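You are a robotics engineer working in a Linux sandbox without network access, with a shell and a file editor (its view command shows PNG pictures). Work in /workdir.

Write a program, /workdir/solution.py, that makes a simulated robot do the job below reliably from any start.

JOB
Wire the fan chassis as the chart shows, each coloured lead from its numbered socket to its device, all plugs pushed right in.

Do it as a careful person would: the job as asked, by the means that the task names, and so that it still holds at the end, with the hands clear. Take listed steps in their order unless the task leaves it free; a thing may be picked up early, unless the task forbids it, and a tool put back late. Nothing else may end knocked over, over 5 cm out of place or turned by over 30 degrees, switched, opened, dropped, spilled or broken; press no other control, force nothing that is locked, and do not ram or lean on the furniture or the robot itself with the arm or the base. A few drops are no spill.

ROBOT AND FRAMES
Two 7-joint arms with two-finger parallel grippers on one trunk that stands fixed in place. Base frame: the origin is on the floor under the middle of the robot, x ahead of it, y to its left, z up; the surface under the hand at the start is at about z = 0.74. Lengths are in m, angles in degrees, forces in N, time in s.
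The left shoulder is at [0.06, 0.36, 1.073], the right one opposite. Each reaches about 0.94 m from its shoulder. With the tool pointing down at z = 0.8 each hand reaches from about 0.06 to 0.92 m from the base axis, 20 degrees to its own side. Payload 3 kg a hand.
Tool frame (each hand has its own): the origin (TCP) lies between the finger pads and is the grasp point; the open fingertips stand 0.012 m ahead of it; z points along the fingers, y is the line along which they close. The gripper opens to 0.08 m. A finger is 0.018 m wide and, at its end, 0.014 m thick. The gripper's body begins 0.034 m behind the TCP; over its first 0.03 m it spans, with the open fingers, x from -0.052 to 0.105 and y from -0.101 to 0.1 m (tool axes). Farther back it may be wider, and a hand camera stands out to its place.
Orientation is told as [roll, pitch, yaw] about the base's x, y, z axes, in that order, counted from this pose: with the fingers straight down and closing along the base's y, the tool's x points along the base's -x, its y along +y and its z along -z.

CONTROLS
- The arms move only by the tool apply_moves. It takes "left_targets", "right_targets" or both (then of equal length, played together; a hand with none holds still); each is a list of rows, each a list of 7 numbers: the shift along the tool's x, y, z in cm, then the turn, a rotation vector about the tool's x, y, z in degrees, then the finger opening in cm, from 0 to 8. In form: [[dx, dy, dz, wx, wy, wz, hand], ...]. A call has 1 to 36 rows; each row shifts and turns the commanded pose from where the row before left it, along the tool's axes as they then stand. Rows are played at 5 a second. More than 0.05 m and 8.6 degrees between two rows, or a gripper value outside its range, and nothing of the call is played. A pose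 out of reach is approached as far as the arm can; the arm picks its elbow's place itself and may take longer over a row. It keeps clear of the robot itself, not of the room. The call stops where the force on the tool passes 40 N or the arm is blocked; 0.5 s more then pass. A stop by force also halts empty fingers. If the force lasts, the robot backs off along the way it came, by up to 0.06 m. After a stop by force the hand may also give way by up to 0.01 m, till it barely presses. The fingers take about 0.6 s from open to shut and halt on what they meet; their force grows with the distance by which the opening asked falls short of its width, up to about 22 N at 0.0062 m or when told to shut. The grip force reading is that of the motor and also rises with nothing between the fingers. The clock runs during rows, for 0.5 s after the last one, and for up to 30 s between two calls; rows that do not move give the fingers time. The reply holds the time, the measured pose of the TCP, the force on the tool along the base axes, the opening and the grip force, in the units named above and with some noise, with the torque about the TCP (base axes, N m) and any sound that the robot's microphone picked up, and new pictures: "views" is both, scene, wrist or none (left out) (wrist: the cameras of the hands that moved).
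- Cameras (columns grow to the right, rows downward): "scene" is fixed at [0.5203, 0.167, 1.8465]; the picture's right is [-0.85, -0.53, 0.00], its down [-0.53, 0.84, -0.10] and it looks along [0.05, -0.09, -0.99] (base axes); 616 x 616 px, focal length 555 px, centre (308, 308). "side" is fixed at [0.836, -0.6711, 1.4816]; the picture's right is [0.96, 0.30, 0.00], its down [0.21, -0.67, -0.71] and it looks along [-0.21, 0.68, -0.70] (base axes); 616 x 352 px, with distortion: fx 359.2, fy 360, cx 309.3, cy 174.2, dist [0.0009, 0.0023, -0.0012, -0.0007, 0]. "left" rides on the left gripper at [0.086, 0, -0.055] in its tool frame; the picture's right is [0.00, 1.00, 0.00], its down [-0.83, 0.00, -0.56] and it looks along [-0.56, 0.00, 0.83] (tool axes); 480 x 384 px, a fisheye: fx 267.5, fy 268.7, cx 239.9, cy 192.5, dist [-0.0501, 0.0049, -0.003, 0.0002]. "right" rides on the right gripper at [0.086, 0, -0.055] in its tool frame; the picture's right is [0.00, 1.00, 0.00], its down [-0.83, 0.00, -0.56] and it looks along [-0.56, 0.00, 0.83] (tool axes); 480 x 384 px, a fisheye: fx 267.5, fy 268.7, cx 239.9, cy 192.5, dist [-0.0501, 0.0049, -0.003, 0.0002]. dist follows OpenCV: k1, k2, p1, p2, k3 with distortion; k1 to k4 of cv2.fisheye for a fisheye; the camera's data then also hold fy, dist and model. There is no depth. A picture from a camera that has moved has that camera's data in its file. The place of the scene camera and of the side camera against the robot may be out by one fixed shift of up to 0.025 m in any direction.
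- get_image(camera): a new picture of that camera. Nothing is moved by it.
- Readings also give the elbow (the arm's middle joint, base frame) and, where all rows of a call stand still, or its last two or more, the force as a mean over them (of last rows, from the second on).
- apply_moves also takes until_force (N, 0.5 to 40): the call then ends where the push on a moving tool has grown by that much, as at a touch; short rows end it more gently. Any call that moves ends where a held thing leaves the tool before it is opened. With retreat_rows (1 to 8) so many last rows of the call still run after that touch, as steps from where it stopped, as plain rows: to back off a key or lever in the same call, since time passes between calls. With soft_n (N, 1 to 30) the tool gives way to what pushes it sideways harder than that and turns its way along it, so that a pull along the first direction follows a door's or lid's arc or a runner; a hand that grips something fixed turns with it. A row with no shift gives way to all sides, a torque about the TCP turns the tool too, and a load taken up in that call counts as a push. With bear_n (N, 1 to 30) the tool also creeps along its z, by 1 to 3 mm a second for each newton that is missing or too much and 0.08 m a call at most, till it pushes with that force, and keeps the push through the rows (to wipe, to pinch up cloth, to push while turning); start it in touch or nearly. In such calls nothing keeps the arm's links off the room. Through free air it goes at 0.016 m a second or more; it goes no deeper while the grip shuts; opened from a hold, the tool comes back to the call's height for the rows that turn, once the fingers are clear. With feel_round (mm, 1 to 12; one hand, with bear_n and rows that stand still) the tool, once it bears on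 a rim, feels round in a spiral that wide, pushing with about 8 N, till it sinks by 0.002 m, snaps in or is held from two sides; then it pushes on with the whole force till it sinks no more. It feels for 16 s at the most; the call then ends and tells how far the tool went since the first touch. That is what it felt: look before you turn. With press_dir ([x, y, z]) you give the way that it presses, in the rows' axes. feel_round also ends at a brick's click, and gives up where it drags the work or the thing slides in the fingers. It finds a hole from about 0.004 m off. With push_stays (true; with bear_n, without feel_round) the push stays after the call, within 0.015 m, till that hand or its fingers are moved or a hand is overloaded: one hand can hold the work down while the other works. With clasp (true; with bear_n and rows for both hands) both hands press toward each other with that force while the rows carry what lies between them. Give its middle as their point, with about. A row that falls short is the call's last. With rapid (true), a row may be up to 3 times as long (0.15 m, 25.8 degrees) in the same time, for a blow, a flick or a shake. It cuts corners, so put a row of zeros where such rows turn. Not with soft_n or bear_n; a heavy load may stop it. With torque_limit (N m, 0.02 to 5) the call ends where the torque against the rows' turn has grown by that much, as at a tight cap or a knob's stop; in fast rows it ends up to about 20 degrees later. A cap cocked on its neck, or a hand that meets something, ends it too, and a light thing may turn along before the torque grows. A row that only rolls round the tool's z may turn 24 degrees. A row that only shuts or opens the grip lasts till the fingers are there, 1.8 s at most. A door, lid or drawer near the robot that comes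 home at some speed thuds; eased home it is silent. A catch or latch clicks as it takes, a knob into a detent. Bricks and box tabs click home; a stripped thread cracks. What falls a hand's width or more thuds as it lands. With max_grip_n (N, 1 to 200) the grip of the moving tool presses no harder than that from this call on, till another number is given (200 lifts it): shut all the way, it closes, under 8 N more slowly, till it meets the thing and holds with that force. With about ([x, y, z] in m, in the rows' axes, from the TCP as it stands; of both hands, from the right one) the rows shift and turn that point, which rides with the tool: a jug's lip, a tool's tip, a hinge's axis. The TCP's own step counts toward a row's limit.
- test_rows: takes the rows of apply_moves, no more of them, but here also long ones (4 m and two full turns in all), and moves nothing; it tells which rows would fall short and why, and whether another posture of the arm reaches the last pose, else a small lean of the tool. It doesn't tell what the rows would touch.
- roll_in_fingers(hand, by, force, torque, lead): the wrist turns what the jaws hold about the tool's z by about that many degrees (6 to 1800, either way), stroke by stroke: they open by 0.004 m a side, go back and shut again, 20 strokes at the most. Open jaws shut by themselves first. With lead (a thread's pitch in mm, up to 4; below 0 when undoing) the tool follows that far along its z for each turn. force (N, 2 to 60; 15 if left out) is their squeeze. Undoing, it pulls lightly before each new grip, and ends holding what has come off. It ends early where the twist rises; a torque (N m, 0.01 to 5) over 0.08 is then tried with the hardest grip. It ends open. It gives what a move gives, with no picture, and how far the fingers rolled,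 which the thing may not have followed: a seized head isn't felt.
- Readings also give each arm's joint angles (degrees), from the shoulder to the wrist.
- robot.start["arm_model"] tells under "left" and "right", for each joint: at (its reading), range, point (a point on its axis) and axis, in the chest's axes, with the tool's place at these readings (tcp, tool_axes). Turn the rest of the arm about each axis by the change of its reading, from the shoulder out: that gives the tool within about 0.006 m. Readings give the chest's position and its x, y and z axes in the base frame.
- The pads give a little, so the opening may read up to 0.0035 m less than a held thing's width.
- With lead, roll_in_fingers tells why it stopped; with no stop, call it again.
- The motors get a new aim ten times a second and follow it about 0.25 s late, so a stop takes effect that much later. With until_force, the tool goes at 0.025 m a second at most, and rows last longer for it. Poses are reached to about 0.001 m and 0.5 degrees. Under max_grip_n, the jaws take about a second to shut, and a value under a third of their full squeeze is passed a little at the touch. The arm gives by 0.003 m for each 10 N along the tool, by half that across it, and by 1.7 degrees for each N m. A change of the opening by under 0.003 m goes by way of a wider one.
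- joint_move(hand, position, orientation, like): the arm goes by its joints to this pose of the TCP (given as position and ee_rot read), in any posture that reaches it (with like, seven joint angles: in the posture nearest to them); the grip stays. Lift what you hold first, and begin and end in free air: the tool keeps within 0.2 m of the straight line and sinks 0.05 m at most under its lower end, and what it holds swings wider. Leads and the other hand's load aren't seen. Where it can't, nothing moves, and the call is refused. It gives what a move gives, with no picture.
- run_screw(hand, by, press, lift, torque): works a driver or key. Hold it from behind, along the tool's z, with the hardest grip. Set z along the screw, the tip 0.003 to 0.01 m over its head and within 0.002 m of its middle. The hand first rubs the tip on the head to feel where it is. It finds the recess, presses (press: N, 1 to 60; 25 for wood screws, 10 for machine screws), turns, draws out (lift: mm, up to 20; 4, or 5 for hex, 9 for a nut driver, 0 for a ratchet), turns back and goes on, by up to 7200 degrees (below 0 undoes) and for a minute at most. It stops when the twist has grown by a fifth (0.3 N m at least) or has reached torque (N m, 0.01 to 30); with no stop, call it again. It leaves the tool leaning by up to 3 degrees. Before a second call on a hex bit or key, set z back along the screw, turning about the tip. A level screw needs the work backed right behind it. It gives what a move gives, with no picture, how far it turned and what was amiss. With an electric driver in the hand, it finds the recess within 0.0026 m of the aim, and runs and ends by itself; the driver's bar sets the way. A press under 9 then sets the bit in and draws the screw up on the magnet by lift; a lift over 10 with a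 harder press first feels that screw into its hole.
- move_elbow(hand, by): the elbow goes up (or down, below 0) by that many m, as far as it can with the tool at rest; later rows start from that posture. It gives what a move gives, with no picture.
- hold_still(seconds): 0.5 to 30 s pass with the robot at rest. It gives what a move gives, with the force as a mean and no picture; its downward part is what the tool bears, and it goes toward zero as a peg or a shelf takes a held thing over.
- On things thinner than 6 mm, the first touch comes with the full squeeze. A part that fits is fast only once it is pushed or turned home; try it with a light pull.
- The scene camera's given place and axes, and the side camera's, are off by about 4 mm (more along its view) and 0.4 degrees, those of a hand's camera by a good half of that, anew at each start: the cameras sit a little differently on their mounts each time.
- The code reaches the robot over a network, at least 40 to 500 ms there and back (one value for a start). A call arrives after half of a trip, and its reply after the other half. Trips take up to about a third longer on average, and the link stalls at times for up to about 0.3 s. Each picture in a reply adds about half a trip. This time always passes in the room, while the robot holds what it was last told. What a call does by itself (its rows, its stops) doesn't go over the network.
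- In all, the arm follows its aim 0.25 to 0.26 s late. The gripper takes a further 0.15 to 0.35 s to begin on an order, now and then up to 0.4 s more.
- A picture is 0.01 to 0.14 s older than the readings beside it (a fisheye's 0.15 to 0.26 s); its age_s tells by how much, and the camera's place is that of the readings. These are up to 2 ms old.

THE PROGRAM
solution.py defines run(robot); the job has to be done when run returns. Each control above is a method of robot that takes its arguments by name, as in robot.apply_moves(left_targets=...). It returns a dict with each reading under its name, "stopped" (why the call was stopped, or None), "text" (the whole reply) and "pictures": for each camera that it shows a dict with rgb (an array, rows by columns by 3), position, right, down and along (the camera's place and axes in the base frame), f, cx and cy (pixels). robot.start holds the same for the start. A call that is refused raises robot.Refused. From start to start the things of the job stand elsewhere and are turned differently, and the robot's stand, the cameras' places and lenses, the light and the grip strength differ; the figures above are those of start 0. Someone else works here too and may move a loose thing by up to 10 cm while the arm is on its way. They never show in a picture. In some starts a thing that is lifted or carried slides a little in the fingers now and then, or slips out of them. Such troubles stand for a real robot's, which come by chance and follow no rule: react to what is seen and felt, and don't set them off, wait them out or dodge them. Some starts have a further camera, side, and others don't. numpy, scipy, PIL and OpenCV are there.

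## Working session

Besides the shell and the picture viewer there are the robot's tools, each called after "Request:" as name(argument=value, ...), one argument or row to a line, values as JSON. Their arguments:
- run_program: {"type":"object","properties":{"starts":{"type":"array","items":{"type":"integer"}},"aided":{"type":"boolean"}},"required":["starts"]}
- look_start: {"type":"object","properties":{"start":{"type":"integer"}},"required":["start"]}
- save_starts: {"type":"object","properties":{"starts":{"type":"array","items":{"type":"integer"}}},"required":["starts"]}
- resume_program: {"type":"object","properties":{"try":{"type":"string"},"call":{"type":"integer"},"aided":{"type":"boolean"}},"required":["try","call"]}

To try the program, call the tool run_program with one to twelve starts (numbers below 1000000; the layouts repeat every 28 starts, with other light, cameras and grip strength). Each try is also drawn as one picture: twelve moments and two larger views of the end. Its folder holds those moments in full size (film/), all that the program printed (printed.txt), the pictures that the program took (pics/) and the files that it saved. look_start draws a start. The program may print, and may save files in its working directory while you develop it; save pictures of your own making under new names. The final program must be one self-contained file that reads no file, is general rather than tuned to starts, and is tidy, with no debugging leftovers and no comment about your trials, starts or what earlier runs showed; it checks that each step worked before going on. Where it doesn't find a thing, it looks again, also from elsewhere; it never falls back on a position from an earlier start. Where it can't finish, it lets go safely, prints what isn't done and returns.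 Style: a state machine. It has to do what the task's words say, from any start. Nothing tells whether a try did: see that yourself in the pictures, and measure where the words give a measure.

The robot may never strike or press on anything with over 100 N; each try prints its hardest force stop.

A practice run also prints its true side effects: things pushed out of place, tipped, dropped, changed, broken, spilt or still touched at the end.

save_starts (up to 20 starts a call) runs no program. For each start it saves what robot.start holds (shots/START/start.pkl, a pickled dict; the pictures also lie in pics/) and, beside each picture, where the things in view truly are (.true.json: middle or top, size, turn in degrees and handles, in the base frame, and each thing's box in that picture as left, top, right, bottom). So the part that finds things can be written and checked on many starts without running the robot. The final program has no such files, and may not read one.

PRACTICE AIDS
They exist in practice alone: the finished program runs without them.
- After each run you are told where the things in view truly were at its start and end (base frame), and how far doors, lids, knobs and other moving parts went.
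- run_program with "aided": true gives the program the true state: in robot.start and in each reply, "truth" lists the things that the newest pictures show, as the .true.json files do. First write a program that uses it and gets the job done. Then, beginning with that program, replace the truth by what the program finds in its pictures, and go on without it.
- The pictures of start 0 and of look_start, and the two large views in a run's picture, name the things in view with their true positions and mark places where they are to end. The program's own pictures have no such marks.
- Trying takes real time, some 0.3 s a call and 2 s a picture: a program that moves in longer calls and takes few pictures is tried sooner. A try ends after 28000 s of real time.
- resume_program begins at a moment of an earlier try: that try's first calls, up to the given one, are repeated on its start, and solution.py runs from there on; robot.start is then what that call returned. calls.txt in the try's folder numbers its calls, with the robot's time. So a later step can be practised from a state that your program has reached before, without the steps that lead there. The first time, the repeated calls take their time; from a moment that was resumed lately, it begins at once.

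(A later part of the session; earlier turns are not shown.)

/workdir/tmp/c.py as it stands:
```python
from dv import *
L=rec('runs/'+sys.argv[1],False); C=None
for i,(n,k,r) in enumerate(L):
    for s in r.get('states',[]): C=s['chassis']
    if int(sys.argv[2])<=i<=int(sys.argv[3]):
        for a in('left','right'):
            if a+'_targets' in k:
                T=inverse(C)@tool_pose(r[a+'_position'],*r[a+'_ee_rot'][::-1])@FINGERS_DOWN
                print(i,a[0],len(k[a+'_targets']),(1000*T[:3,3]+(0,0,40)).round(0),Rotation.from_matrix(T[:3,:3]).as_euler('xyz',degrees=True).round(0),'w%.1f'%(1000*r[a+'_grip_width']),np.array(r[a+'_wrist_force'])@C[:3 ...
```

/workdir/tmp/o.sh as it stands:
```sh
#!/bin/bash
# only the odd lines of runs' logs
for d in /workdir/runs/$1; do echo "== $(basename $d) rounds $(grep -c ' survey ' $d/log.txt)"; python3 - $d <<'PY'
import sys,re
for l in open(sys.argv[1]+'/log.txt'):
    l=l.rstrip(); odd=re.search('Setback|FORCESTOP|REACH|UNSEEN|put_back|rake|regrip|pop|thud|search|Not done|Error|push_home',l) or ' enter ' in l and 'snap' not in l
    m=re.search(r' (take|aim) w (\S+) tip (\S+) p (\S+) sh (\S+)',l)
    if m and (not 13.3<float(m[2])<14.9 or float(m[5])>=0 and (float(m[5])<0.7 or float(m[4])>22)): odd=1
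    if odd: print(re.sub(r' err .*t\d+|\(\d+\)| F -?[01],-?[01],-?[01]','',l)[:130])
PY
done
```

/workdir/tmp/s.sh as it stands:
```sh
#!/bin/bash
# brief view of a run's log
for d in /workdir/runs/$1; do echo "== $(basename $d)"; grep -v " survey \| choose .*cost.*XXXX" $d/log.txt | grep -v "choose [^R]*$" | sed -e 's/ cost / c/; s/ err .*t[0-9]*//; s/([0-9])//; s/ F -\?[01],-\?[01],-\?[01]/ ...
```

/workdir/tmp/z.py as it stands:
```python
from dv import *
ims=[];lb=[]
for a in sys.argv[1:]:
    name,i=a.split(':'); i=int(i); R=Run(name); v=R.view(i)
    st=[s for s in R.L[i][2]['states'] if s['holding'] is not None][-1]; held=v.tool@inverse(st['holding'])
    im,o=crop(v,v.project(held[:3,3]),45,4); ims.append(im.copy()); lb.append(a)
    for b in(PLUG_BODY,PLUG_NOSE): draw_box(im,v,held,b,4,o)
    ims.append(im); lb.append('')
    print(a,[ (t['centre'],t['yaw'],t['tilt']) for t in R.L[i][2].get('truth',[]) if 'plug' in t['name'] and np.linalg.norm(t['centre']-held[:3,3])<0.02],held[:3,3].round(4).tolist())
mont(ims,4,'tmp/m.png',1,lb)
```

```bash
cd /workdir; mkdir -p tmp/bak; cp -r src tmp/bak/src_023; tmp/o.sh '023_*'; ls runs/023_start140 runs/023_start140/film
```

```text
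== 023_start140 rounds 15
== 023_start141 rounds 14
[126] 490s enter -3.2,-0.3,-0.2!
[127] 492s push_home 0.3,-0.1,-0.5  snap
== 023_start142 rounds 12
[109] 392s enter -2.5,0.4,-0.0!
[110] 395s push_home 1.1,0.4,0.2!  snap
== 023_start143 rounds 15
[219] 695s enter -10.7,2.8,0.2!
== 023_start144 rounds 14
[64] 250s enter -8.0,0.3,0.2!
[127] 428s enter -1.8,-0.3,-0.2!
[128] 431s push_home 1.0,-0.2,-0.1  snap
== 023_start145 rounds 13
[74] 283s put_back 14,1,-85
== 023_start146 rounds 15
[97] 356s enter -0.4,-0.4,-0.2!
[98] 358s push_home 2.4,-0.4,0.1  snap
[189] 633s enter -0.4,-0.1,-0.4!
[190] 635s push_home 2.2,0.1,-0.4  snap
== 023_start147 rounds 14
[109] 384s enter -1.6,0.3,-0.4!
[110] 387s push_home 1.0,0.3,-0.3!  snap
[186] 585s enter -8.4,0.5,-0.0!
== 023_start149 rounds 13
== 023_start150 rounds 15
== 023_start151 rounds 11
[31] 123s enter -3.6,0.1,0.1!
[32] 126s push_home -1.0,0.4,0.5!  snap
== 023_start152 rounds 14
[27] 89s enter -1.9,-0.5,0.1!
[28] 91s push_home 1.4,-0.3,0.1!  snap
[121] 374s enter -7.4,-1.9,-0.9!
[125] 382s enter -7.4,0.4,1.8!
[129] 388s enter -6.7,-0.4,-0.9!
[131] 394s put_back 14,5,-85
runs/023_start140:
calls.txt
film
film.png
log.txt
pics
printed.txt
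rec.pkl
solution.py

runs/023_start140/film:
00_0s.png
01_38s.png
02_70s.png
03_108s.png
04_153s.png
05_195s.png
06_233s.png
07_319s.png
08_396s.png
09_494s.png
10_615s.png
11_755s.png
```

View /workdir/runs/023_start143/film.png

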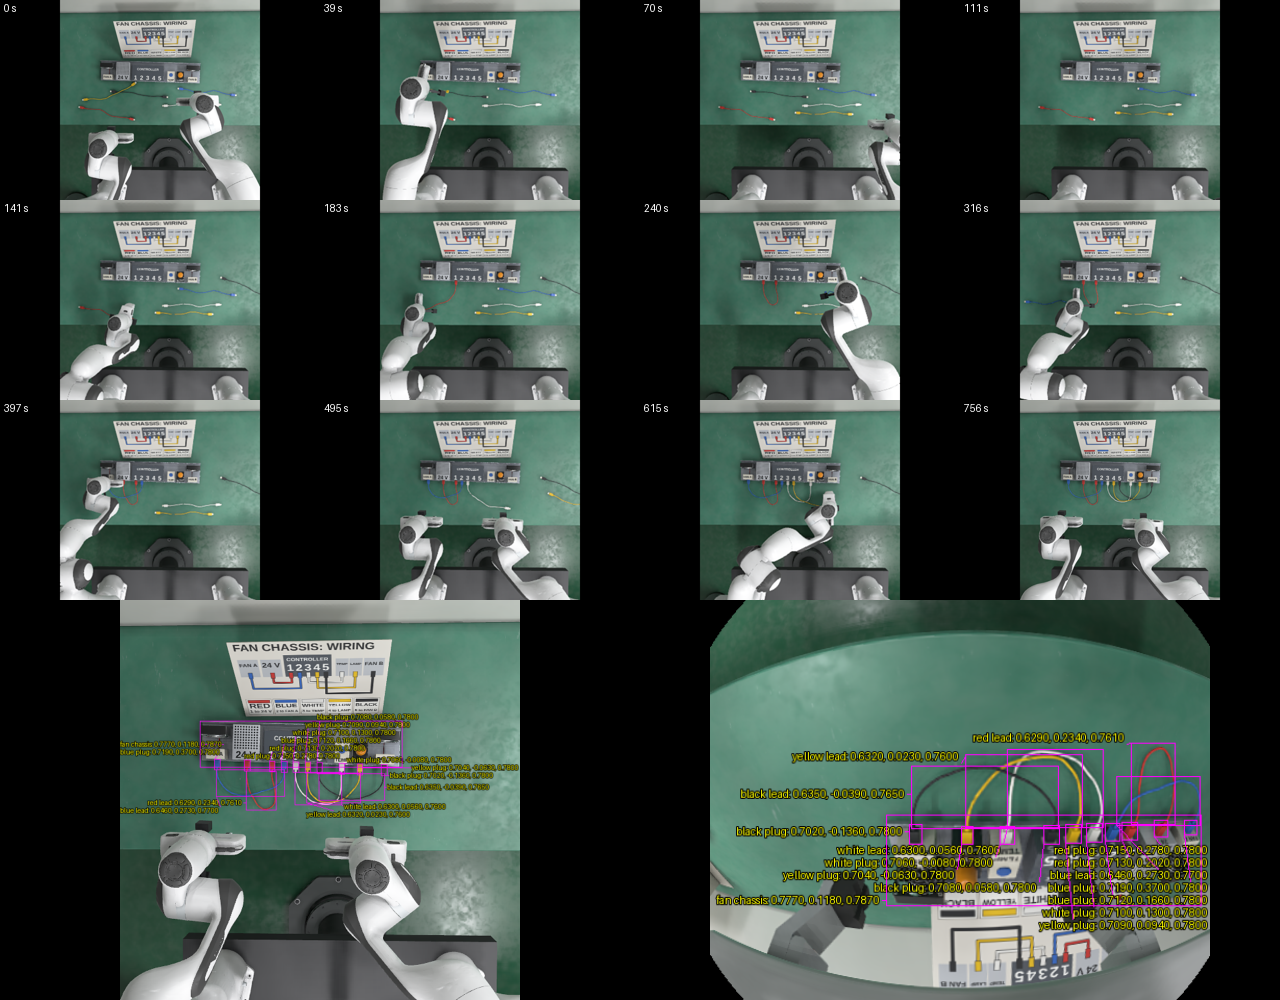

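```bash
cd /workdir; tmp/s.sh 023_start152 | sed -n '/^\[11[0-9]\]/,/^\[14[5-9]\]/p'; python3 tmp/c.py 023_start152 119 130;  tmp/s.sh 023_start143 | sed -n '/^\[21[0-9]\]/,/^\[22[3-9]\]/p'; tmp/s.sh 023_start145 | sed -n '/^\[6[0-9]\]/,/^\[9[0-9]\]/p'; python3 tmp/z.py 023_start152:119 023_start152:123 023_start152:127 023_start143:217 023_start144:62 023_start147:184
```

```text
[113] 338s take w 14.5 tip -1.0,0.0,-3.1 p 8 sh -1.00 
[116] 364s hoist 15,9,-90 w14.5
[118] 368s aim w 14.5 tip -2.4,-0.0,-3.1 p 8 sh 1.00 dc -0.0,1.9 
[121] 374s enter -7.4,-1.9,-0.9! 
[122] 376s aim w 14.5 tip -2.4,-0.0,-3.1 p 8 sh 1.00 dc -0.0,-0.2 
[125] 382s enter -7.4,0.4,1.8! 
[126] 383s aim w 14.5 tip -2.4,-0.0,-3.1 p 8 sh 1.00 dc -0.0,0.3 
[129] 388s enter -6.7,-0.4,-0.9! 
[130] 390s aim w 14.5 tip -2.4,-0.0,-3.1 p 8 sh 1.00 dc -0.0,0.0 
[131] 394s put_back 14,5,-85
[134] 400s lay_down 14,5,-85
[141] 419s approach red 16,36,75->1 left p8 r0 s0 b1 h0 c3.1 
[145] 426s take w 14.2 tip -1.0,0.0,-2.5 p 8 sh -1.00 
119 l 5 [-32.  73.  49.] [-0. -8.  0.] w14.5 [1.  0.  0.1] 
120 l 20 [-23.  70.  48.] [ 0. -8.  0.] w14.5 [-1.9  1.   0. ] stopped in row 12 (left hand): the force on the tool changed by as muc
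121 l 3 [-37.  72.  49.] [ 0. -8.  0.] w14.5 [-0.7 -0.3 -0.7] 
122 l 4 [-58.  73.  44.] [ 0. -8.  0.] w14.5 [-0.2  0.5 -0.3]  left
123 l 5 [-30.  72.  51.] [-0. -8.  0.] w14.5 [ 0.2 -0.9  0.4] 
124 l 19 [-23.  72.  50.] [ 0. -8. -0.] w14.5 [-2.2  0.9  0.3] stopped in row 11 (left hand): the force on the tool changed by as muc
125 l 3 [-36.  71.  50.] [ 0. -8. -0.] w14.5 [ 0.9 -0.1 -0.1] 
126 l 4 [-57.  72.  44.] [-0. -8.  0.] w14.5 [ 1.4 -1.  -0.4]  left
127 l 5 [-30.  71.  47.] [-0. -8.  0.] w14.5 [ 0.9 -0.2 -1. ] 
128 l 19 [-23.  72.  48.] [ 0. -8. -0.] w14.5 [-0.9 -0.   3. ] stopped in row 8 (left hand): the force on the tool changed by as much
129 l 3 [-37.  72.  47.] [-0. -8.  0.] w14.5 [-0.4  0.3 -0.3] 
130 l 4 [-57.  72.  44.] [ 0. -8.  0.] w14.5 [-0.1  0.1 -0.3]  left
[210] 654s take w 14.1 tip -1.0,0.0,-3.1 p 8 sh -1.00 
[214] 685s hoist 15,-9,90 w14.1
[216] 690s aim w 14.1 tip -1.8,0.1,-3.1 p 7 sh 0.86 dc -0.0,0.8 
[219] 695s enter -10.7,2.8,0.2! 
[220] 697s aim w 14.1 tip -1.8,0.1,-3.1 p 7 sh 0.86 dc -0.0,-0.2 
[222] 703s enter -1.0,0.1,0.5!  snap
[229] 718s approach black 16,-31,-90->FAN B right p0 r0 s0 b1 h0 c0.5 
[64] 232s approach blue 7,-10,89->2 left p8 r-12 s-30 b1 h0 c4.8 
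[68] 241s take w 14.0 tip -1.0,0.0,-0.7 p 8 sh -1.00 
[71] 272s hoist 15,3,-90 w14.0
[73] 278s aim w 14.0 tip -5.9,0.0,2.4 p 3 sh 1.00 dc 0.0,-0.0 
[74] 283s put_back 14,1,-85
[77] 288s lay_down 14,1,-85
[82] 307s approach blue 14,1,-74->2 left p8 r0 s0 b1 h0 c1.2 
[86] 316s take w 14.3 tip -1.6,0.1,-2.1 p 15 sh 1.00 
[88] 322s aim w 14.2 tip -0.9,0.2,-2.5 p 16 sh 0.86 dc -0.0,0.2 
[90] 329s enter 1.4,-0.3,-0.3!  snapTraceback (most recent call last):
  File "/workdir/tmp/z.py", line 4, in <module>
    name,i=a.split(':'); i=int(i); R=Run(name); v=R.view(i)
                                                  ~~~~~~^^^
  File "/workdir/tmp/dv.py", line 14, in view
    r=s.L[i][2]; side=side or [x for x in r['pictures'] if x in s.arms][0]; p=r['pictures'][side]
                              ~~~~~~~~~~~~~~~~~~~~~~~~~~~~~~~~~~~~~~~~~^^^
IndexError: list index out of range
```

View /workdir/tmp/m.png

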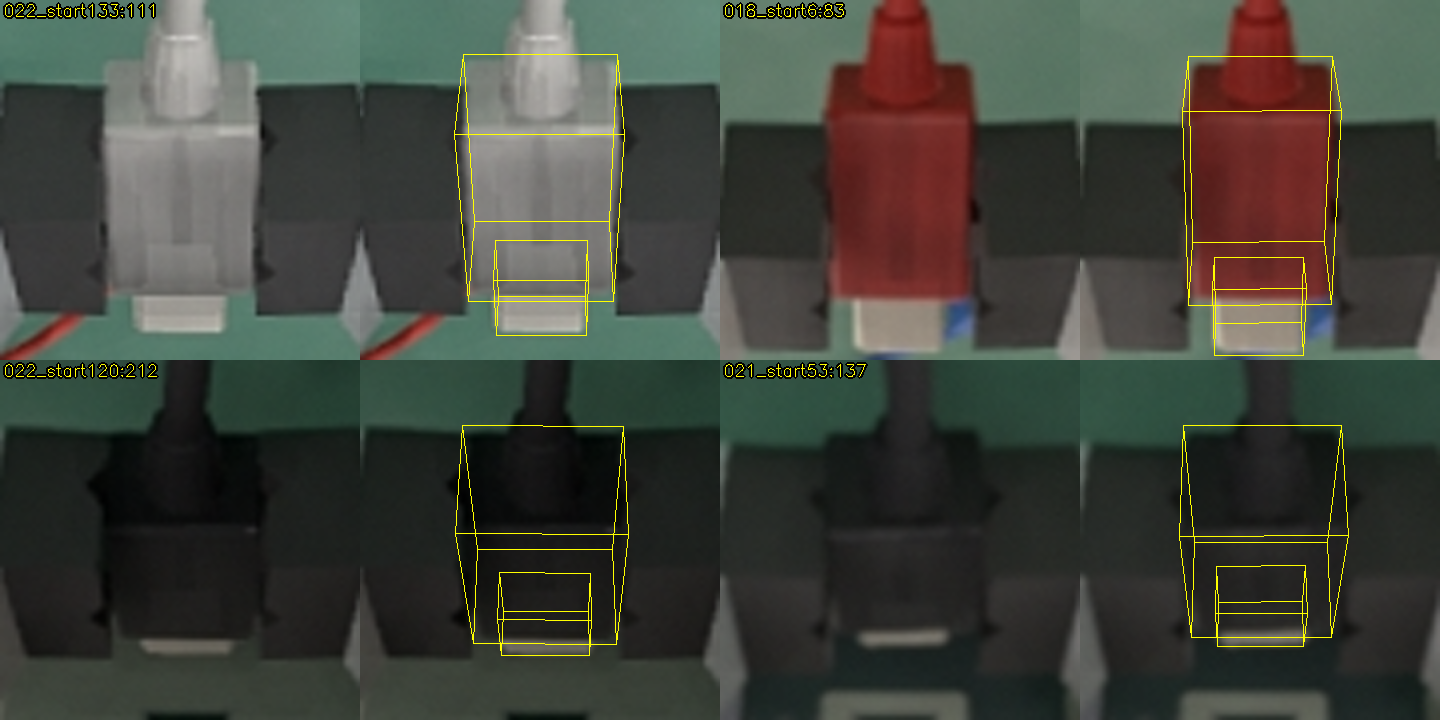

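```bash
cd /workdir; tmp/s.sh 023_start152 | sed -n '1,32p' | cut -c1-110; python3 tmp/z.py 023_start152:118 023_start152:126 023_start143:216 023_start144:61 && python3 - <<'EOF'
import cv2
im=cv2.imread('/workdir/tmp/m.png'); cv2.imwrite('/workdir/tmp/m.png',cv2.resize(im,None,fx=0.7,fy=0.7,interpolation=cv2.INTER_AREA))
EOF
```

```text
== 023_start152
[4] 14s approach blue 17,-6,96->for white left p8 r0 s180 b1 h0 c3.7 
[8] 21s take w 14.4 tip -1.0,0.0,-3.1 p 8 sh -1.00 
[11] 49s hoist 10,69,120 w14.4
[14] 54s lay_down 10,69,120
[19] 70s approach white 22,-14,98->3 left p0 r0 s-30 b1 h0 c1.3 
[23] 78s take w 14.1 tip -2.8,-0.1,-3.7 p -2 sh 1.00 
[25] 84s aim w 14.1 tip -2.8,-0.1,-3.7 p -2 sh 1.00 dc -0.0,1.1 
[27] 89s enter -1.9,-0.5,0.1! 
[28] 91s push_home 1.4,-0.3,0.1!  snap
[34] 107s approach white 18,-23,-103->TEMP right p8 r0 s30 b1 h0 c1.0 
[38] 115s take w 14.1 tip -4.5,-0.0,-3.3 p 9 sh 1.00 
[40] 120s aim w 14.1 tip -4.5,-0.0,-3.3 p 9 sh 0.93 dc 0.0,1.6 
[42] 126s enter 0.9,0.3,-0.2!  snap
[48] 141s approach yellow 0,36,71->4 left p8 r0 s0 b1 h0 c3.3 
[52] 148s take w 14.1 tip -1.0,0.0,-3.1 p 8 sh -1.00 
[55] 177s hoist 22,-31,-100 w14.1
[58] 182s lay_down 22,-31,-100
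[64] 200s approach yellow 17,0,78->4 left p8 r0 s-15 b1 h0 c2.7 
[69] 210s take w 13.9 tip -1.0,-0.1,-3.4 p 7 sh 1.00 
[71] 214s aim w 13.9 tip -1.0,-0.1,-3.4 p 7 sh 1.00 dc -0.0,2.2 
[73] 221s enter 2.5,0.2,-0.5!  snap
[79] 237s approach yellow 21,-25,-108->LAMP right p8 r0 s30 b1 h0 c0.8 
[83] 245s take w 14.3 tip -7.0,0.2,-4.1 p 12 sh 1.00 
[85] 249s aim w 14.3 tip -7.0,0.2,-4.1 p 12 sh 0.93 dc -0.0,1.7 
[87] 256s enter 2.7,0.4,-0.4!  snap
[93] 271s approach black 3,43,83->5 left p8 r0 s0 b1 h0 c3.3 
[97] 278s take w 14.0 tip -1.0,0.0,-3.1 p 8 sh -1.00 
[100] 308s hoist 22,-31,-100 w14.0
[103] 313s lay_down 22,-31,-100
[109] 331s approach red 20,14,-106->1 left p8 r0 s0 b1 h0 c3.1 
[113] 338s take w 14.5 tip -1.0,0.0,-3.1 p 8 sh -1.00 
023_start152:118 [] [0.7198, 0.1714, 0.7767]
023_start152:126 [] [0.72, 0.1728, 0.7755]
023_start143:216 [] [0.6652, 0.0564, 0.7759]
023_start144:61 [] [0.6343, 0.0547, 0.7768]
```

View /workdir/tmp/m.png

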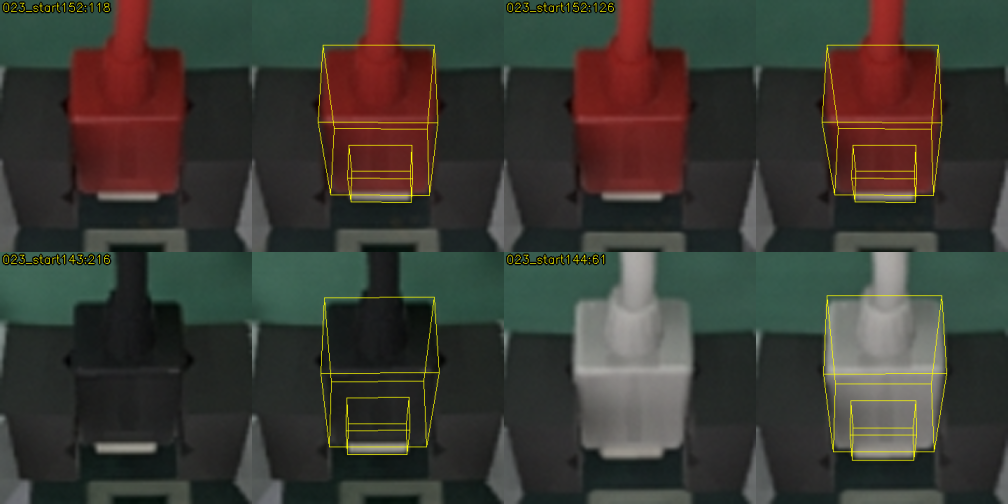

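Request:
run_program(
  starts=[153,154,155,158,159,160,162,163,164,165,166,167],
)

```text
start 153: the program ran to its end; ended at 764 s after 226 calls; force stops 0; side effects: none; picture: runs/024_start153/film.png
truly, at the start (base frame, m): red lead middle [0.572, 0.171, 0.743]; red plug middle [0.577, 0.332, 0.746], turned -2.0 degrees; red plug middle [0.567, 0.01, 0.746], turned 178.0 degrees; blue lead middle [0.645, -0.304, 0.743]; blue plug middle [0.638, -0.144, 0.746], turned 0.0 degrees; blue plug middle [0.666, -0.464, 0.746], turned -171.0 degrees; white lead middle [0.6, -0.178, 0.743]; white plug middle [0.629, -0.02, 0.746], turned -10.0 degrees; white plug middle [0.571, -0.337, 0.746], turned 169.0 degrees; yellow lead middle [0.674, 0.214, 0.743]; yellow plug middle [0.675, 0.375, 0.746], turned 0.0 degrees; yellow plug middle [0.674, 0.053, 0.746], turned 180.0 degrees; black lead middle [0.615, 0.24, 0.743]; black plug middle [0.606, 0.401, 0.746], turned 3.0 degrees; black plug middle [0.624, 0.079, 0.746], turned -177.0 degrees; fan chassis middle [0.799, 0.008, 0.787], turned -98.0 degrees
truly, at the end (base frame, m): red lead middle [0.666, 0.136, 0.76]; red plug middle [0.745, 0.098, 0.78], turned -98.0 degrees; red plug middle [0.755, 0.173, 0.78], turned -98.0 degrees; blue lead middle [0.685, 0.176, 0.769]; blue plug middle [0.767, 0.264, 0.78], turned -97.0 degrees; blue plug middle [0.74, 0.062, 0.78], turned -99.0 degrees; white lead middle [0.647, -0.037, 0.759]; white plug middle [0.735, 0.027, 0.78], turned -98.0 degrees; white plug middle [0.716, -0.11, 0.779], turned -98.0 degrees; yellow lead middle [0.645, -0.071, 0.761]; yellow plug middle [0.73, -0.009, 0.78], turned -98.0 degrees; yellow plug middle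 [0.709, -0.164, 0.78], turned -98.0 degrees; black lead middle [0.642, -0.133, 0.768]; black plug middle [0.699, -0.237, 0.78], turned -98.0 degrees; black plug middle [0.725, -0.044, 0.781], turned -97.0 degrees; fan chassis middle [0.799, 0.008, 0.787], turned -98.0 degrees
[226] 764s(1) inspect -3.3 -3.4 -3.1 -3.5 -4.3 -0.3 -1.0 -0.6 -0.6 -2.5 299 MB

start 154: the program ran to its end; ended at 733 s after 236 calls; force stops 0; side effects: none; picture: runs/024_start154/film.png
truly, at the start (base frame, m): red lead middle [0.68, 0.199, 0.743]; red plug middle [0.68, 0.36, 0.746], turned 0.0 degrees; red plug middle [0.679, 0.038, 0.746], turned 180.0 degrees; blue lead middle [0.644, -0.107, 0.743]; blue plug middle [0.606, 0.049, 0.746], turned 14.0 degrees; blue plug middle [0.683, -0.263, 0.746], turned -166.0 degrees; white lead middle [0.707, -0.274, 0.743]; white plug middle [0.691, -0.113, 0.746], turned 6.0 degrees; white plug middle [0.722, -0.434, 0.746], turned -174.0 degrees; yellow lead middle [0.751, 0.176, 0.743]; yellow plug middle [0.777, 0.335, 0.746], turned -9.0 degrees; yellow plug middle [0.718, 0.019, 0.746], turned 168.0 degrees; black lead middle [0.73, 0.283, 0.743]; black plug middle [0.727, 0.443, 0.746], turned 2.0 degrees; black plug middle [0.725, 0.121, 0.746], turned 177.0 degrees; fan chassis middle [0.85, -0.011, 0.787], turned -94.0 degrees
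truly, at the end (base frame, m): red lead middle [0.707, 0.11, 0.761]; red plug middle [0.794, 0.151, 0.78], turned -94.0 degrees; red plug middle [0.789, 0.075, 0.78], turned -93.0 degrees; blue lead middle [0.725, 0.148, 0.768]; blue plug middle [0.8, 0.243, 0.78], turned -93.0 degrees; blue plug middle [0.787, 0.039, 0.78], turned -94.0 degrees; white lead middle [0.702, -0.067, 0.76]; white plug middle [0.785, 0.004, 0.78], turned -93.0 degrees; white plug middle [0.776, -0.134, 0.78], turned -94.0 degrees; yellow lead middle [0.703, -0.101, 0.759]; yellow plug middle [0.773, -0.189, 0.78], turned -94.0 degrees; yellow plug middle [0.782, -0.032, 0.78], turned -94.0 degrees; black lead middle [0.706, -0.163, 0.762]; black plug middle [0.768, -0.262, 0.78], turned -94.0 degrees; black plug middle [0.78, -0.068, 0.78], turned -93.0 degrees; fan chassis middle [0.85, -0.011, 0.787], turned -94.0 degrees
[236] 733s(1) inspect 0.2 1.1 0.5 0.9 -0.4 -0.6 -0.5 -1.0 -0.0 0.9 298 MB

start 155: the program ran to its end; ended at 775 s after 244 calls; force stops 0; side effects: none; picture: runs/024_start155/film.png
truly, at the start (base frame, m): red lead middle [0.534, 0.274, 0.743]; red plug middle [0.542, 0.434, 0.746], turned -3.0 degrees; red plug middle [0.528, 0.113, 0.746], turned 179.0 degrees; blue lead middle [0.599, -0.326, 0.743]; blue plug middle [0.547, -0.177, 0.746], turned 15.0 degrees; blue plug middle [0.658, -0.474, 0.746], turned -162.0 degrees; white lead middle [0.603, -0.366, 0.744]; white plug middle [0.615, -0.208, 0.746], turned 2.0 degrees; white plug middle [0.595, -0.523, 0.746], turned -174.0 degrees; yellow lead middle [0.642, 0.143, 0.743]; yellow plug middle [0.668, 0.302, 0.746], turned -9.0 degrees; yellow plug middle [0.617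, -0.016, 0.746], turned 171.0 degrees; black lead middle [0.544, 0.197, 0.743]; black plug middle [0.591, 0.352, 0.746], turned -17.0 degrees; black plug middle [0.498, 0.043, 0.746], turned 163.0 degrees; fan chassis middle [0.787, 0.043, 0.787], turned -93.0 degrees
truly, at the end (base frame, m): red lead middle [0.645, 0.16, 0.759]; red plug middle [0.73, 0.204, 0.78], turned -94.0 degrees; red plug middle [0.726, 0.128, 0.78], turned -93.0 degrees; blue lead middle [0.663, 0.202, 0.766]; blue plug middle [0.736, 0.296, 0.78], turned -93.0 degrees; blue plug middle [0.724, 0.092, 0.78], turned -94.0 degrees; white lead middle [0.639, -0.014, 0.76]; white plug middle [0.714, -0.081, 0.78], turned -93.0 degrees; white plug middle [0.722, 0.057, 0.78], turned -93.0 degrees; yellow lead middle [0.639, -0.047, 0.763]; yellow plug middle [0.711, -0.136, 0.78], turned -94.0 degrees; yellow plug middle [0.72, 0.021, 0.78], turned -93.0 degrees; black lead middle [0.641, -0.11, 0.77]; black plug middle [0.706, -0.208, 0.78], turned -94.0 degrees; black plug middle [0.718, -0.015, 0.78], turned -93.0 degrees; fan chassis middle [0.788, 0.043, 0.787], turned -93.0 degrees
[244] 775s(1) inspect -1.2 -2.3 -2.5 -2.2 -2.7 -4.3 -2.6 -2.8 -2.4 -3.3 307 MB

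start 158: the program ran to its end; ended at 695 s after 226 calls; force stops 0; side effects: none; picture: runs/024_start158/film.png
truly, at the start (base frame, m): red lead middle [0.49, 0.412, 0.743]; red plug middle [0.536, 0.566, 0.746], turned -16.0 degrees; red plug middle [0.449, 0.256, 0.746], turned 165.0 degrees; blue lead middle [0.563, -0.177, 0.743]; blue plug middle [0.547, -0.016, 0.746], turned 5.0 degrees; blue plug middle [0.577, -0.337, 0.746], turned -175.0 degrees; white lead middle [0.54, -0.247, 0.743]; white plug middle [0.545, -0.086, 0.75], turned -3.0 degrees; white plug middle [0.535, -0.408, 0.746], turned 178.0 degrees; yellow lead middle [0.581, 0.332, 0.743]; yellow plug middle [0.579, 0.493, 0.746], turned 1.0 degrees; yellow plug middle [0.584, 0.171, 0.746], turned -179.0 degrees; black lead middle [0.545, 0.243, 0.743]; black plug middle [0.497, 0.397, 0.746], turned 19.0 degrees; black plug middle [0.592, 0.089, 0.746], turned -163.0 degrees; fan chassis middle [0.744, 0.091, 0.787], turned -93.0 degrees
truly, at the end (base frame, m): red lead middle [0.599, 0.211, 0.761]; red plug middle [0.686, 0.253, 0.78], turned -93.0 degrees; red plug middle [0.682, 0.177, 0.78], turned -93.0 degrees; blue lead middle [0.616, 0.25, 0.771]; blue plug middle [0.68, 0.141, 0.78], turned -93.0 degrees; blue plug middle [0.691, 0.345, 0.78], turned -93.0 degrees; white lead middle [0.596, 0.034, 0.759]; white plug middle [0.671, -0.033, 0.78], turned -93.0 degrees; white plug middle [0.678, 0.105, 0.78], turned -93.0 degrees; yellow lead middle [0.597, 0.0, 0.761]; yellow plug middle [0.677, 0.069, 0.78], turned -93.0 degrees; yellow plug middle [0.668, -0.088, 0.78], turned -93.0 degrees; black lead middle [0.6, -0.062, 0.765]; black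 plug middle [0.675, 0.033, 0.78], turned -93.0 degrees; black plug middle [0.664, -0.161, 0.78], turned -93.0 degrees; fan chassis middle [0.744, 0.091, 0.787], turned -93.0 degrees
[226] 695s(1) inspect -1.5 -1.6 -1.2 -1.3 -1.1 0.1 -0.3 0.1 -0.1 0.3 304 MB

start 159: the program ran to its end; ended at 960 s after 289 calls; force stops 0; side effects: none; picture: runs/024_start159/film.png
truly, at the start (base frame, m): red lead middle [0.698, 0.108, 0.744]; red plug middle [0.618, 0.24, 0.746], turned 45.0 degrees; red plug middle [0.733, -0.048, 0.746], turned -173.0 degrees; blue lead middle [0.644, -0.288, 0.743]; blue plug middle [0.648, -0.127, 0.746], turned -1.0 degrees; blue plug middle [0.641, -0.449, 0.746], turned 179.0 degrees; white lead middle [0.61, -0.163, 0.743]; white plug middle [0.599, -0.003, 0.746], turned 4.0 degrees; white plug middle [0.622, -0.324, 0.746], turned -176.0 degrees; yellow lead middle [0.695, 0.188, 0.743]; yellow plug middle [0.693, 0.349, 0.746], turned 1.0 degrees; yellow plug middle [0.696, 0.027, 0.746], turned -179.0 degrees; black lead middle [0.685, 0.264, 0.744]; black plug middle [0.74, 0.414, 0.746], turned -17.0 degrees; black plug middle [0.649, 0.11, 0.746], turned 176.0 degrees
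truly, at the end (base frame, m): red lead middle [0.686, 0.1, 0.759]; red plug middle [0.765, 0.156, 0.78], turned -85.0 degrees; red plug middle [0.771, 0.08, 0.78], turned -85.0 degrees; blue lead middle [0.697, 0.144, 0.768]; blue plug middle [0.774, 0.044, 0.78], turned -85.0 degrees; blue plug middle [0.757, 0.247, 0.78], turned -84.0 degrees; white lead middle [0.706, -0.073, 0.759]; white plug middle [0.789, -0.129, 0.78], turned -85.0 degrees; white plug middle [0.777, 0.009, 0.78], turned -85.0 degrees; yellow lead middle [0.711, -0.106, 0.761]; yellow plug middle [0.78, -0.027, 0.78], turned -85.0 degrees; yellow plug middle [0.793, -0.184, 0.78], turned -85.0 degrees; black lead middle [0.722, -0.168, 0.767]; black plug middle [0.8, -0.256, 0.78], turned -85.0 degrees; black plug middle [0.783, -0.063, 0.78], turned -85.0 degrees; fan chassis middle [0.844, 0.004, 0.787], turned -85.0 degrees
[289] 960s(1) inspect -0.5 -0.9 -0.3 -0.9 -0.6 1.4 1.3 0.3 1.0 1.2 299 MB

start 160: the program ran to its end; ended at 721 s after 220 calls; force stops 0; side effects: none; picture: runs/024_start160/film.png
truly, at the start (base frame, m): red lead middle [0.506, 0.402, 0.744]; red plug middle [0.48, 0.56, 0.746], turned 8.0 degrees; red plug middle [0.53, 0.242, 0.746], turned -174.0 degrees; blue lead middle [0.647, -0.246, 0.743]; blue plug middle [0.618, -0.088, 0.746], turned 10.0 degrees; blue plug middle [0.676, -0.405, 0.746], turned -170.0 degrees; white lead middle [0.43, -0.09, 0.743]; white plug middle [0.423, 0.071, 0.746], turned 2.0 degrees; white plug middle [0.436, -0.251, 0.746], turned -178.0 degrees; yellow lead middle [0.621, 0.328, 0.743]; yellow plug middle [0.627, 0.489, 0.746], turned -2.0 degrees; yellow plug middle [0.616, 0.167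, 0.746], turned 178.0 degrees; black lead middle [0.507, 0.32, 0.743]; black plug middle [0.531, 0.476, 0.746], turned 1.0 degrees; black plug middle [0.481, 0.163, 0.746], turned 179.0 degrees; fan chassis middle [0.737, 0.057, 0.787], turned -84.0 degrees
truly, at the end (base frame, m): red lead middle [0.578, 0.15, 0.76]; red plug middle [0.662, 0.131, 0.78], turned -84.0 degrees; red plug middle [0.654, 0.207, 0.78], turned -85.0 degrees; blue lead middle [0.587, 0.194, 0.768]; blue plug middle [0.645, 0.299, 0.781], turned -84.0 degrees; blue plug middle [0.666, 0.096, 0.78], turned -84.0 degrees; white lead middle [0.599, -0.024, 0.762]; white plug middle [0.67, 0.06, 0.78], turned -84.0 degrees; white plug middle [0.684, -0.077, 0.78], turned -84.0 degrees; yellow lead middle [0.604, -0.056, 0.764]; yellow plug middle [0.689, -0.132, 0.78], turned -84.0 degrees; yellow plug middle [0.673, 0.024, 0.78], turned -84.0 degrees; black lead middle [0.617, -0.117, 0.767]; black plug middle [0.697, -0.204, 0.78], turned -85.0 degrees; black plug middle [0.677, -0.012, 0.78], turned -84.0 degrees; fan chassis middle [0.737, 0.057, 0.787], turned -84.0 degrees
[219] 721s(1) inspect 0.6 0.0 0.5 0.1 0.5 -0.6 0.3 -0.1 0.2 0.1 304 MB

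start 162: the program ran to its end; ended at 801 s after 236 calls; force stops 0; side effects: none; picture: runs/024_start162/film.png
truly, at the start (base frame, m): red lead middle [0.626, 0.379, 0.743]; red plug middle [0.672, 0.533, 0.746], turned -14.0 degrees; red plug middle [0.584, 0.225, 0.746], turned 168.0 degrees; blue lead middle [0.678, -0.118, 0.743]; blue plug middle [0.652, 0.041, 0.746], turned 9.0 degrees; blue plug middle [0.703, -0.277, 0.746], turned -170.0 degrees; white lead middle [0.707, -0.182, 0.743]; white plug middle [0.687, -0.022, 0.746], turned 7.0 degrees; white plug middle [0.725, -0.342, 0.746], turned -177.0 degrees; yellow lead middle [0.717, 0.287, 0.743]; yellow plug middle [0.718, 0.448, 0.746], turned 0.0 degrees; yellow plug middle [0.716, 0.126, 0.746], turned 180.0 degrees; black lead middle [0.644, 0.342, 0.744]; black plug middle [0.63, 0.502, 0.746], turned 8.0 degrees; black plug middle [0.634, 0.182, 0.746], turned 170.0 degrees
truly, at the end (base frame, m): red lead middle [0.678, 0.218, 0.761]; red plug middle [0.764, 0.261, 0.78], turned -93.0 degrees; red plug middle [0.76, 0.185, 0.78], turned -93.0 degrees; blue lead middle [0.694, 0.26, 0.77]; blue plug middle [0.758, 0.15, 0.78], turned -95.0 degrees; blue plug middle [0.769, 0.353, 0.78], turned -93.0 degrees; white lead middle [0.674, 0.042, 0.76]; white plug middle [0.75, -0.025, 0.78], turned -93.0 degrees; white plug middle [0.756, 0.113, 0.78], turned -93.0 degrees; yellow lead middle [0.675, 0.008, 0.762]; yellow plug middle [0.747, -0.079, 0.78], turned -93.0 degrees; yellow plug middle [0.755, 0.078, 0.78], turned -93.0 degrees; black lead middle [0.678, -0.054, 0.766]; black plug middle [0.753, 0.042, 0.78], turned -93.0 degrees; black plug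 middle [0.743, -0.152, 0.78], turned -93.0 degrees; fan chassis middle [0.822, 0.1, 0.787], turned -93.0 degrees
[236] 801s(1) inspect -3.1 -3.0 -2.9 -3.3 -2.7 -1.1 -1.8 -1.4 -1.6 -1.7 291 MB

start 163: the program ran to its end; ended at 797 s after 229 calls; force stops 0; side effects: none; picture: runs/024_start163/film.png
truly, at the start (base frame, m): red lead middle [0.614, 0.447, 0.743]; red plug middle [0.586, 0.606, 0.746], turned 7.0 degrees; red plug middle [0.651, 0.29, 0.746], turned -169.0 degrees; blue lead middle [0.632, -0.162, 0.743]; blue plug middle [0.634, -0.005, 0.746], turned -11.0 degrees; blue plug middle [0.651, -0.32, 0.746], turned -174.0 degrees; white lead middle [0.578, -0.051, 0.743]; white plug middle [0.634, 0.1, 0.746], turned -21.0 degrees; white plug middle [0.522, -0.202, 0.746], turned 160.0 degrees; yellow lead middle [0.603, 0.31, 0.744]; yellow plug middle [0.655, 0.46, 0.746], turned -28.0 degrees; yellow plug middle [0.596, 0.151, 0.746], turned -173.0 degrees; black lead middle [0.497, 0.328, 0.743]; black plug middle [0.479, 0.488, 0.746], turned 7.0 degrees; black plug middle [0.516, 0.168, 0.746], turned -173.0 degrees; fan chassis middle [0.779, 0.095, 0.787], turned -99.0 degrees
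truly, at the end (base frame, m): red lead middle [0.648, 0.226, 0.76]; red plug middle [0.726, 0.186, 0.78], turned -98.0 degrees; red plug middle [0.737, 0.261, 0.78], turned -99.0 degrees; blue lead middle [0.668, 0.266, 0.769]; blue plug middle [0.751, 0.352, 0.78], turned -98.0 degrees; blue plug middle [0.72, 0.151, 0.78], turned -101.0 degrees; white lead middle [0.626, 0.052, 0.76]; white plug middle [0.695, -0.022, 0.78], turned -99.0 degrees; white plug middle [0.715, 0.115, 0.78], turned -99.0 degrees; yellow lead middle [0.623, 0.019, 0.763]; yellow plug middle [0.686, -0.077, 0.78], turned -99.0 degrees; yellow plug middle [0.71, 0.079, 0.78], turned -99.0 degrees; black lead middle [0.62, -0.044, 0.767]; black plug middle [0.704, 0.044, 0.78], turned -98.0 degrees; black plug middle [0.676, -0.149, 0.78], turned -99.0 degrees; fan chassis middle [0.78, 0.095, 0.787], turned -99.0 degrees
[229] 797s(1) inspect -2.9 -2.9 -2.4 -2.8 -2.8 -2.6 -2.8 -3.1 -2.8 -3.9 303 MB

start 164: the program ran to its end; ended at 675 s after 219 calls; force stops 0; side effects: none; picture: runs/024_start164/film.png
truly, at the start (base frame, m): red lead middle [0.574, 0.173, 0.743]; red plug middle [0.534, 0.329, 0.746], turned 14.0 degrees; red plug middle [0.613, 0.017, 0.746], turned -166.0 degrees; blue lead middle [0.567, -0.163, 0.743]; blue plug middle [0.561, -0.002, 0.746], turned 2.0 degrees; blue plug middle [0.572, -0.324, 0.746], turned -178.0 degrees; white lead middle [0.494, -0.136, 0.743]; white plug middle [0.495, 0.025, 0.746], turned 0.0 degrees; white plug middle [0.494, -0.297, 0.746], turned 180.0 degrees; yellow lead middle [0.636, 0.202, 0.743]; yellow plug middle [0.613, 0.361, 0.746], turned 8.0 degrees; yellow plug middle [0.659, 0.042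, 0.746], turned -172.0 degrees; black lead middle [0.656, 0.334, 0.743]; black plug middle [0.676, 0.494, 0.746], turned -7.0 degrees; black plug middle [0.628, 0.176, 0.746], turned 166.0 degrees; fan chassis middle [0.777, 0.083, 0.787], turned -85.0 degrees
truly, at the end (base frame, m): red lead middle [0.618, 0.178, 0.76]; red plug middle [0.703, 0.158, 0.78], turned -84.0 degrees; red plug middle [0.696, 0.234, 0.78], turned -85.0 degrees; blue lead middle [0.628, 0.222, 0.768]; blue plug middle [0.687, 0.325, 0.78], turned -84.0 degrees; blue plug middle [0.706, 0.123, 0.78], turned -85.0 degrees; white lead middle [0.638, 0.004, 0.761]; white plug middle [0.709, 0.087, 0.78], turned -85.0 degrees; white plug middle [0.722, -0.051, 0.78], turned -85.0 degrees; yellow lead middle [0.644, -0.028, 0.762]; yellow plug middle [0.713, 0.051, 0.78], turned -85.0 degrees; yellow plug middle [0.727, -0.105, 0.78], turned -85.0 degrees; black lead middle [0.656, -0.09, 0.766]; black plug middle [0.734, -0.178, 0.78], turned -85.0 degrees; black plug middle [0.716, 0.015, 0.78], turned -85.0 degrees; fan chassis middle [0.777, 0.083, 0.787], turned -85.0 degrees
[219] 675s(1) inspect 0.1 0.4 0.3 0.6 0.2 -1.0 -1.4 -0.6 -1.3 -1.2 304 MB

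start 165: the program ran to its end; ended at 677 s after 221 calls; force stops 0; side effects: none; picture: runs/024_start165/film.png
truly, at the start (base frame, m): red lead middle [0.629, 0.303, 0.744]; red plug middle [0.669, 0.458, 0.746], turned -12.0 degrees; red plug middle [0.587, 0.147, 0.746], turned 166.0 degrees; blue lead middle [0.579, -0.198, 0.744]; blue plug middle [0.564, -0.038, 0.746], turned 6.0 degrees; blue plug middle [0.591, -0.358, 0.746], turned -176.0 degrees; white lead middle [0.576, -0.183, 0.743]; white plug middle [0.613, -0.027, 0.746], turned -13.0 degrees; white plug middle [0.542, -0.339, 0.746], turned 169.0 degrees; yellow lead middle [0.671, 0.18, 0.743]; yellow plug middle [0.699, 0.336, 0.746], turned -17.0 degrees; yellow plug middle [0.667, 0.019, 0.746], turned -179.0 degrees; black lead middle [0.601, 0.241, 0.743]; black plug middle [0.572, 0.399, 0.746], turned -2.0 degrees; black plug middle [0.641, 0.086, 0.746], turned -174.0 degrees; fan chassis middle [0.788, -0.005, 0.787], turned -89.0 degrees
truly, at the end (base frame, m): red lead middle [0.637, 0.102, 0.76]; red plug middle [0.72, 0.076, 0.78], turned -89.0 degrees; red plug middle [0.719, 0.152, 0.78], turned -89.0 degrees; blue lead middle [0.65, 0.145, 0.77]; blue plug middle [0.72, 0.04, 0.78], turned -89.0 degrees; blue plug middle [0.718, 0.244, 0.78], turned -89.0 degrees; white lead middle [0.643, -0.072, 0.761]; white plug middle [0.721, 0.004, 0.78], turned -89.0 degrees; white plug middle [0.723, -0.134, 0.78], turned -89.0 degrees; yellow lead middle [0.647, -0.106, 0.761]; yellow plug middle [0.721, -0.032, 0.78], turned -89.0 degrees; yellow plug middle [0.724, -0.189, 0.78], turned -89.0 degrees; black lead middle [0.654, -0.168, 0.765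]; black plug middle [0.725, -0.262, 0.78], turned -90.0 degrees; black plug middle [0.722, -0.068, 0.78], turned -89.0 degrees; fan chassis middle [0.788, -0.005, 0.787], turned -89.0 degrees
[221] 677s(1) inspect 1.4 0.2 0.3 -0.4 0.4 -0.4 1.3 0.3 1.3 1.0 312 MB

start 166: the program ran to its end; ended at 767 s after 233 calls; force stops 0; side effects: none; picture: runs/024_start166/film.png
truly, at the start (base frame, m): red lead middle [0.495, 0.388, 0.744]; red plug middle [0.501, 0.548, 0.746], turned -1.0 degrees; red plug middle [0.499, 0.229, 0.746], turned -174.0 degrees; blue lead middle [0.598, -0.254, 0.743]; blue plug middle [0.545, -0.102, 0.746], turned 19.0 degrees; blue plug middle [0.651, -0.406, 0.746], turned -161.0 degrees; white lead middle [0.509, -0.2, 0.743]; white plug middle [0.468, -0.044, 0.746], turned 15.0 degrees; white plug middle [0.55, -0.356, 0.746], turned -165.0 degrees; yellow lead middle [0.552, 0.233, 0.743]; yellow plug middle [0.577, 0.392, 0.746], turned -9.0 degrees; yellow plug middle [0.527, 0.074, 0.746], turned 171.0 degrees; black lead middle [0.471, 0.3, 0.744]; black plug middle [0.461, 0.458, 0.746], turned 14.0 degrees; black plug middle [0.446, 0.141, 0.746], turned 167.0 degrees; fan chassis middle [0.702, 0.115, 0.787], turned -97.0 degrees
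truly, at the end (base frame, m): red lead middle [0.567, 0.243, 0.761]; red plug middle [0.657, 0.279, 0.78], turned -97.0 degrees; red plug middle [0.647, 0.204, 0.78], turned -97.0 degrees; blue lead middle [0.587, 0.281, 0.769]; blue plug middle [0.668, 0.37, 0.78], turned -97.0 degrees; blue plug middle [0.643, 0.168, 0.78], turned -97.0 degrees; white lead middle [0.551, 0.068, 0.76]; white plug middle [0.621, -0.004, 0.78], turned -97.0 degrees; white plug middle [0.638, 0.133, 0.78], turned -97.0 degrees; yellow lead middle [0.549, 0.034, 0.762]; yellow plug middle [0.614, -0.059, 0.78], turned -98.0 degrees; yellow plug middle [0.634, 0.097, 0.78], turned -97.0 degrees; black lead middle [0.547, -0.028, 0.77]; black plug middle [0.605, -0.132, 0.781], turned -97.0 degrees; black plug middle [0.629, 0.061, 0.78], turned -97.0 degrees; fan chassis middle [0.703, 0.114, 0.787], turned -97.0 degrees
[228] 744s(0) push_home 2.3,-0.2,-0.4  snap
[233] 767s(1) inspect -2.6 -0.9 -2.3 -2.1 -1.3 -2.2 -1.1 -2.3 -2.4 -3.9 301 MB

start 167: the program ran to its end; ended at 817 s after 255 calls; force stops 0; side effects: none; picture: runs/024_start167/film.png
truly, at the start (base frame, m): red lead middle [0.623, 0.419, 0.743]; red plug middle [0.6, 0.578, 0.746], turned -4.0 degrees; red plug middle [0.678, 0.268, 0.746], turned -161.0 degrees; blue lead middle [0.48, 0.012, 0.743]; blue plug middle [0.482, 0.173, 0.746], turned -1.0 degrees; blue plug middle [0.477, -0.149, 0.746], turned 179.0 degrees; white lead middle [0.599, -0.069, 0.743]; white plug middle [0.558, 0.087, 0.746], turned 15.0 degrees; white plug middle [0.64, -0.225, 0.746], turned -165.0 degrees; yellow lead middle [0.681, 0.31, 0.743]; yellow plug middle [0.674, 0.471, 0.746], turned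 1.0 degrees; yellow plug middle [0.682, 0.15, 0.746], turned 178.0 degrees; black lead middle [0.626, 0.353, 0.744]; black plug middle [0.635, 0.513, 0.746], turned -4.0 degrees; black plug middle [0.633, 0.193, 0.746], turned -170.0 degrees
truly, at the end (base frame, m): red lead middle [0.662, 0.214, 0.76]; red plug middle [0.742, 0.178, 0.78], turned -95.0 degrees; red plug middle [0.749, 0.255, 0.78], turned -97.0 degrees; blue lead middle [0.68, 0.255, 0.769]; blue plug middle [0.758, 0.346, 0.78], turned -95.0 degrees; blue plug middle [0.739, 0.143, 0.78], turned -96.0 degrees; white lead middle [0.652, 0.034, 0.76]; white plug middle [0.736, 0.107, 0.78], turned -95.0 degrees; white plug middle [0.723, -0.031, 0.779], turned -95.0 degrees; yellow lead middle [0.651, 0.007, 0.759]; yellow plug middle [0.732, 0.071, 0.78], turned -95.0 degrees; yellow plug middle [0.718, -0.085, 0.78], turned -96.0 degrees; black lead middle [0.649, -0.057, 0.767]; black plug middle [0.71, -0.157, 0.78], turned -96.0 degrees; black plug middle [0.729, 0.035, 0.78], turned -95.0 degrees; fan chassis middle [0.801, 0.091, 0.787], turned -95.0 degrees
[255] 817s(1) inspect 0.6 -2.2 -0.8 -1.0 -1.3 1.3 1.6 2.4 1.5 0.0 307 MB
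```

```bash
cd /workdir; tmp/o.sh '024_*' | grep -v 'push_home.*snap'; awk 'length>120{print FILENAME":"FNR": "length}' src/*.py; python3 -m pyflakes tmp/core.py 2>&1 | head
```

```text
== 024_start153 rounds 14
[205] 703s enter 0.2,-0.0,-0.0!
== 024_start154 rounds 15
== 024_start155 rounds 15
[79] 270s enter -3.1,0.4,0.4!
== 024_start158 rounds 14
[169] 532s enter -3.6,0.2,-0.1!
[204] 636s enter -3.6,0.4,0.5!
== 024_start159 rounds 17
[65] 251s enter -9.6,-0.6,0.1!
[69] 258s enter -10.4,-0.7,2.3!
[73] 266s enter -10.5,-0.5,-3.0!
[75] 272s put_back 14,5,-85
[267] 894s enter -8.8,0.4,-0.5!
== 024_start160 rounds 13
[75] 249s enter -10.8,2.2,0.4!
[126] 429s enter -9.1,2.2,-0.2!
[130] 437s enter -9.3,0.9,2.8!
== 024_start162 rounds 15
== 024_start163 rounds 14
[127] 462s enter -4.7,0.2,0.5!
== 024_start164 rounds 14
[72] Setback in HOIST: there is no room for the blue lead
[198] 616s aim w 14.0 tip -1.7,0.0,-3.0 p 9 sh 0.64 dc -0.0,0.8
== 024_start165 rounds 14
[200] 623s enter -2.0,0.0,-0.1!
== 024_start166 rounds 14
[47] 179s enter -4.0,0.8,-0.0!
[100] 357s enter -3.6,0.9,0.0!
[227] 742s enter -0.3,-0.0,-0.5!
== 024_start167 rounds 13
[199] 651s enter 3.6,0.1,-1.8
[209] 684s regrip .
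[211] 689s push_home -4.2,-0.7,0.6! -23.3,0.0,1.1  pop
[223] 731s regrip .
[225] 736s push_home -5.1,0.1,-1.6! -24.3,-0.4,-1.1  pop
[234] 755s regrip .
[236] 760s push_home -4.0,0.1,0.9! -24.7,0.4,1.6  pop
[245] 781s regrip .
[247] 786s push_home -3.0,0.2,-0.7! -22.4,0.3,-0.2  pop
src/50_bench.py:243: 122
src/60_plan.py:33: 131
src/60_plan.py:199: 122
src/60_plan.py:201: 121
src/60_plan.py:222: 122
src/60_plan.py:277: 121
src/60_plan.py:309: 121
python3.13: No module named pyflakes
```

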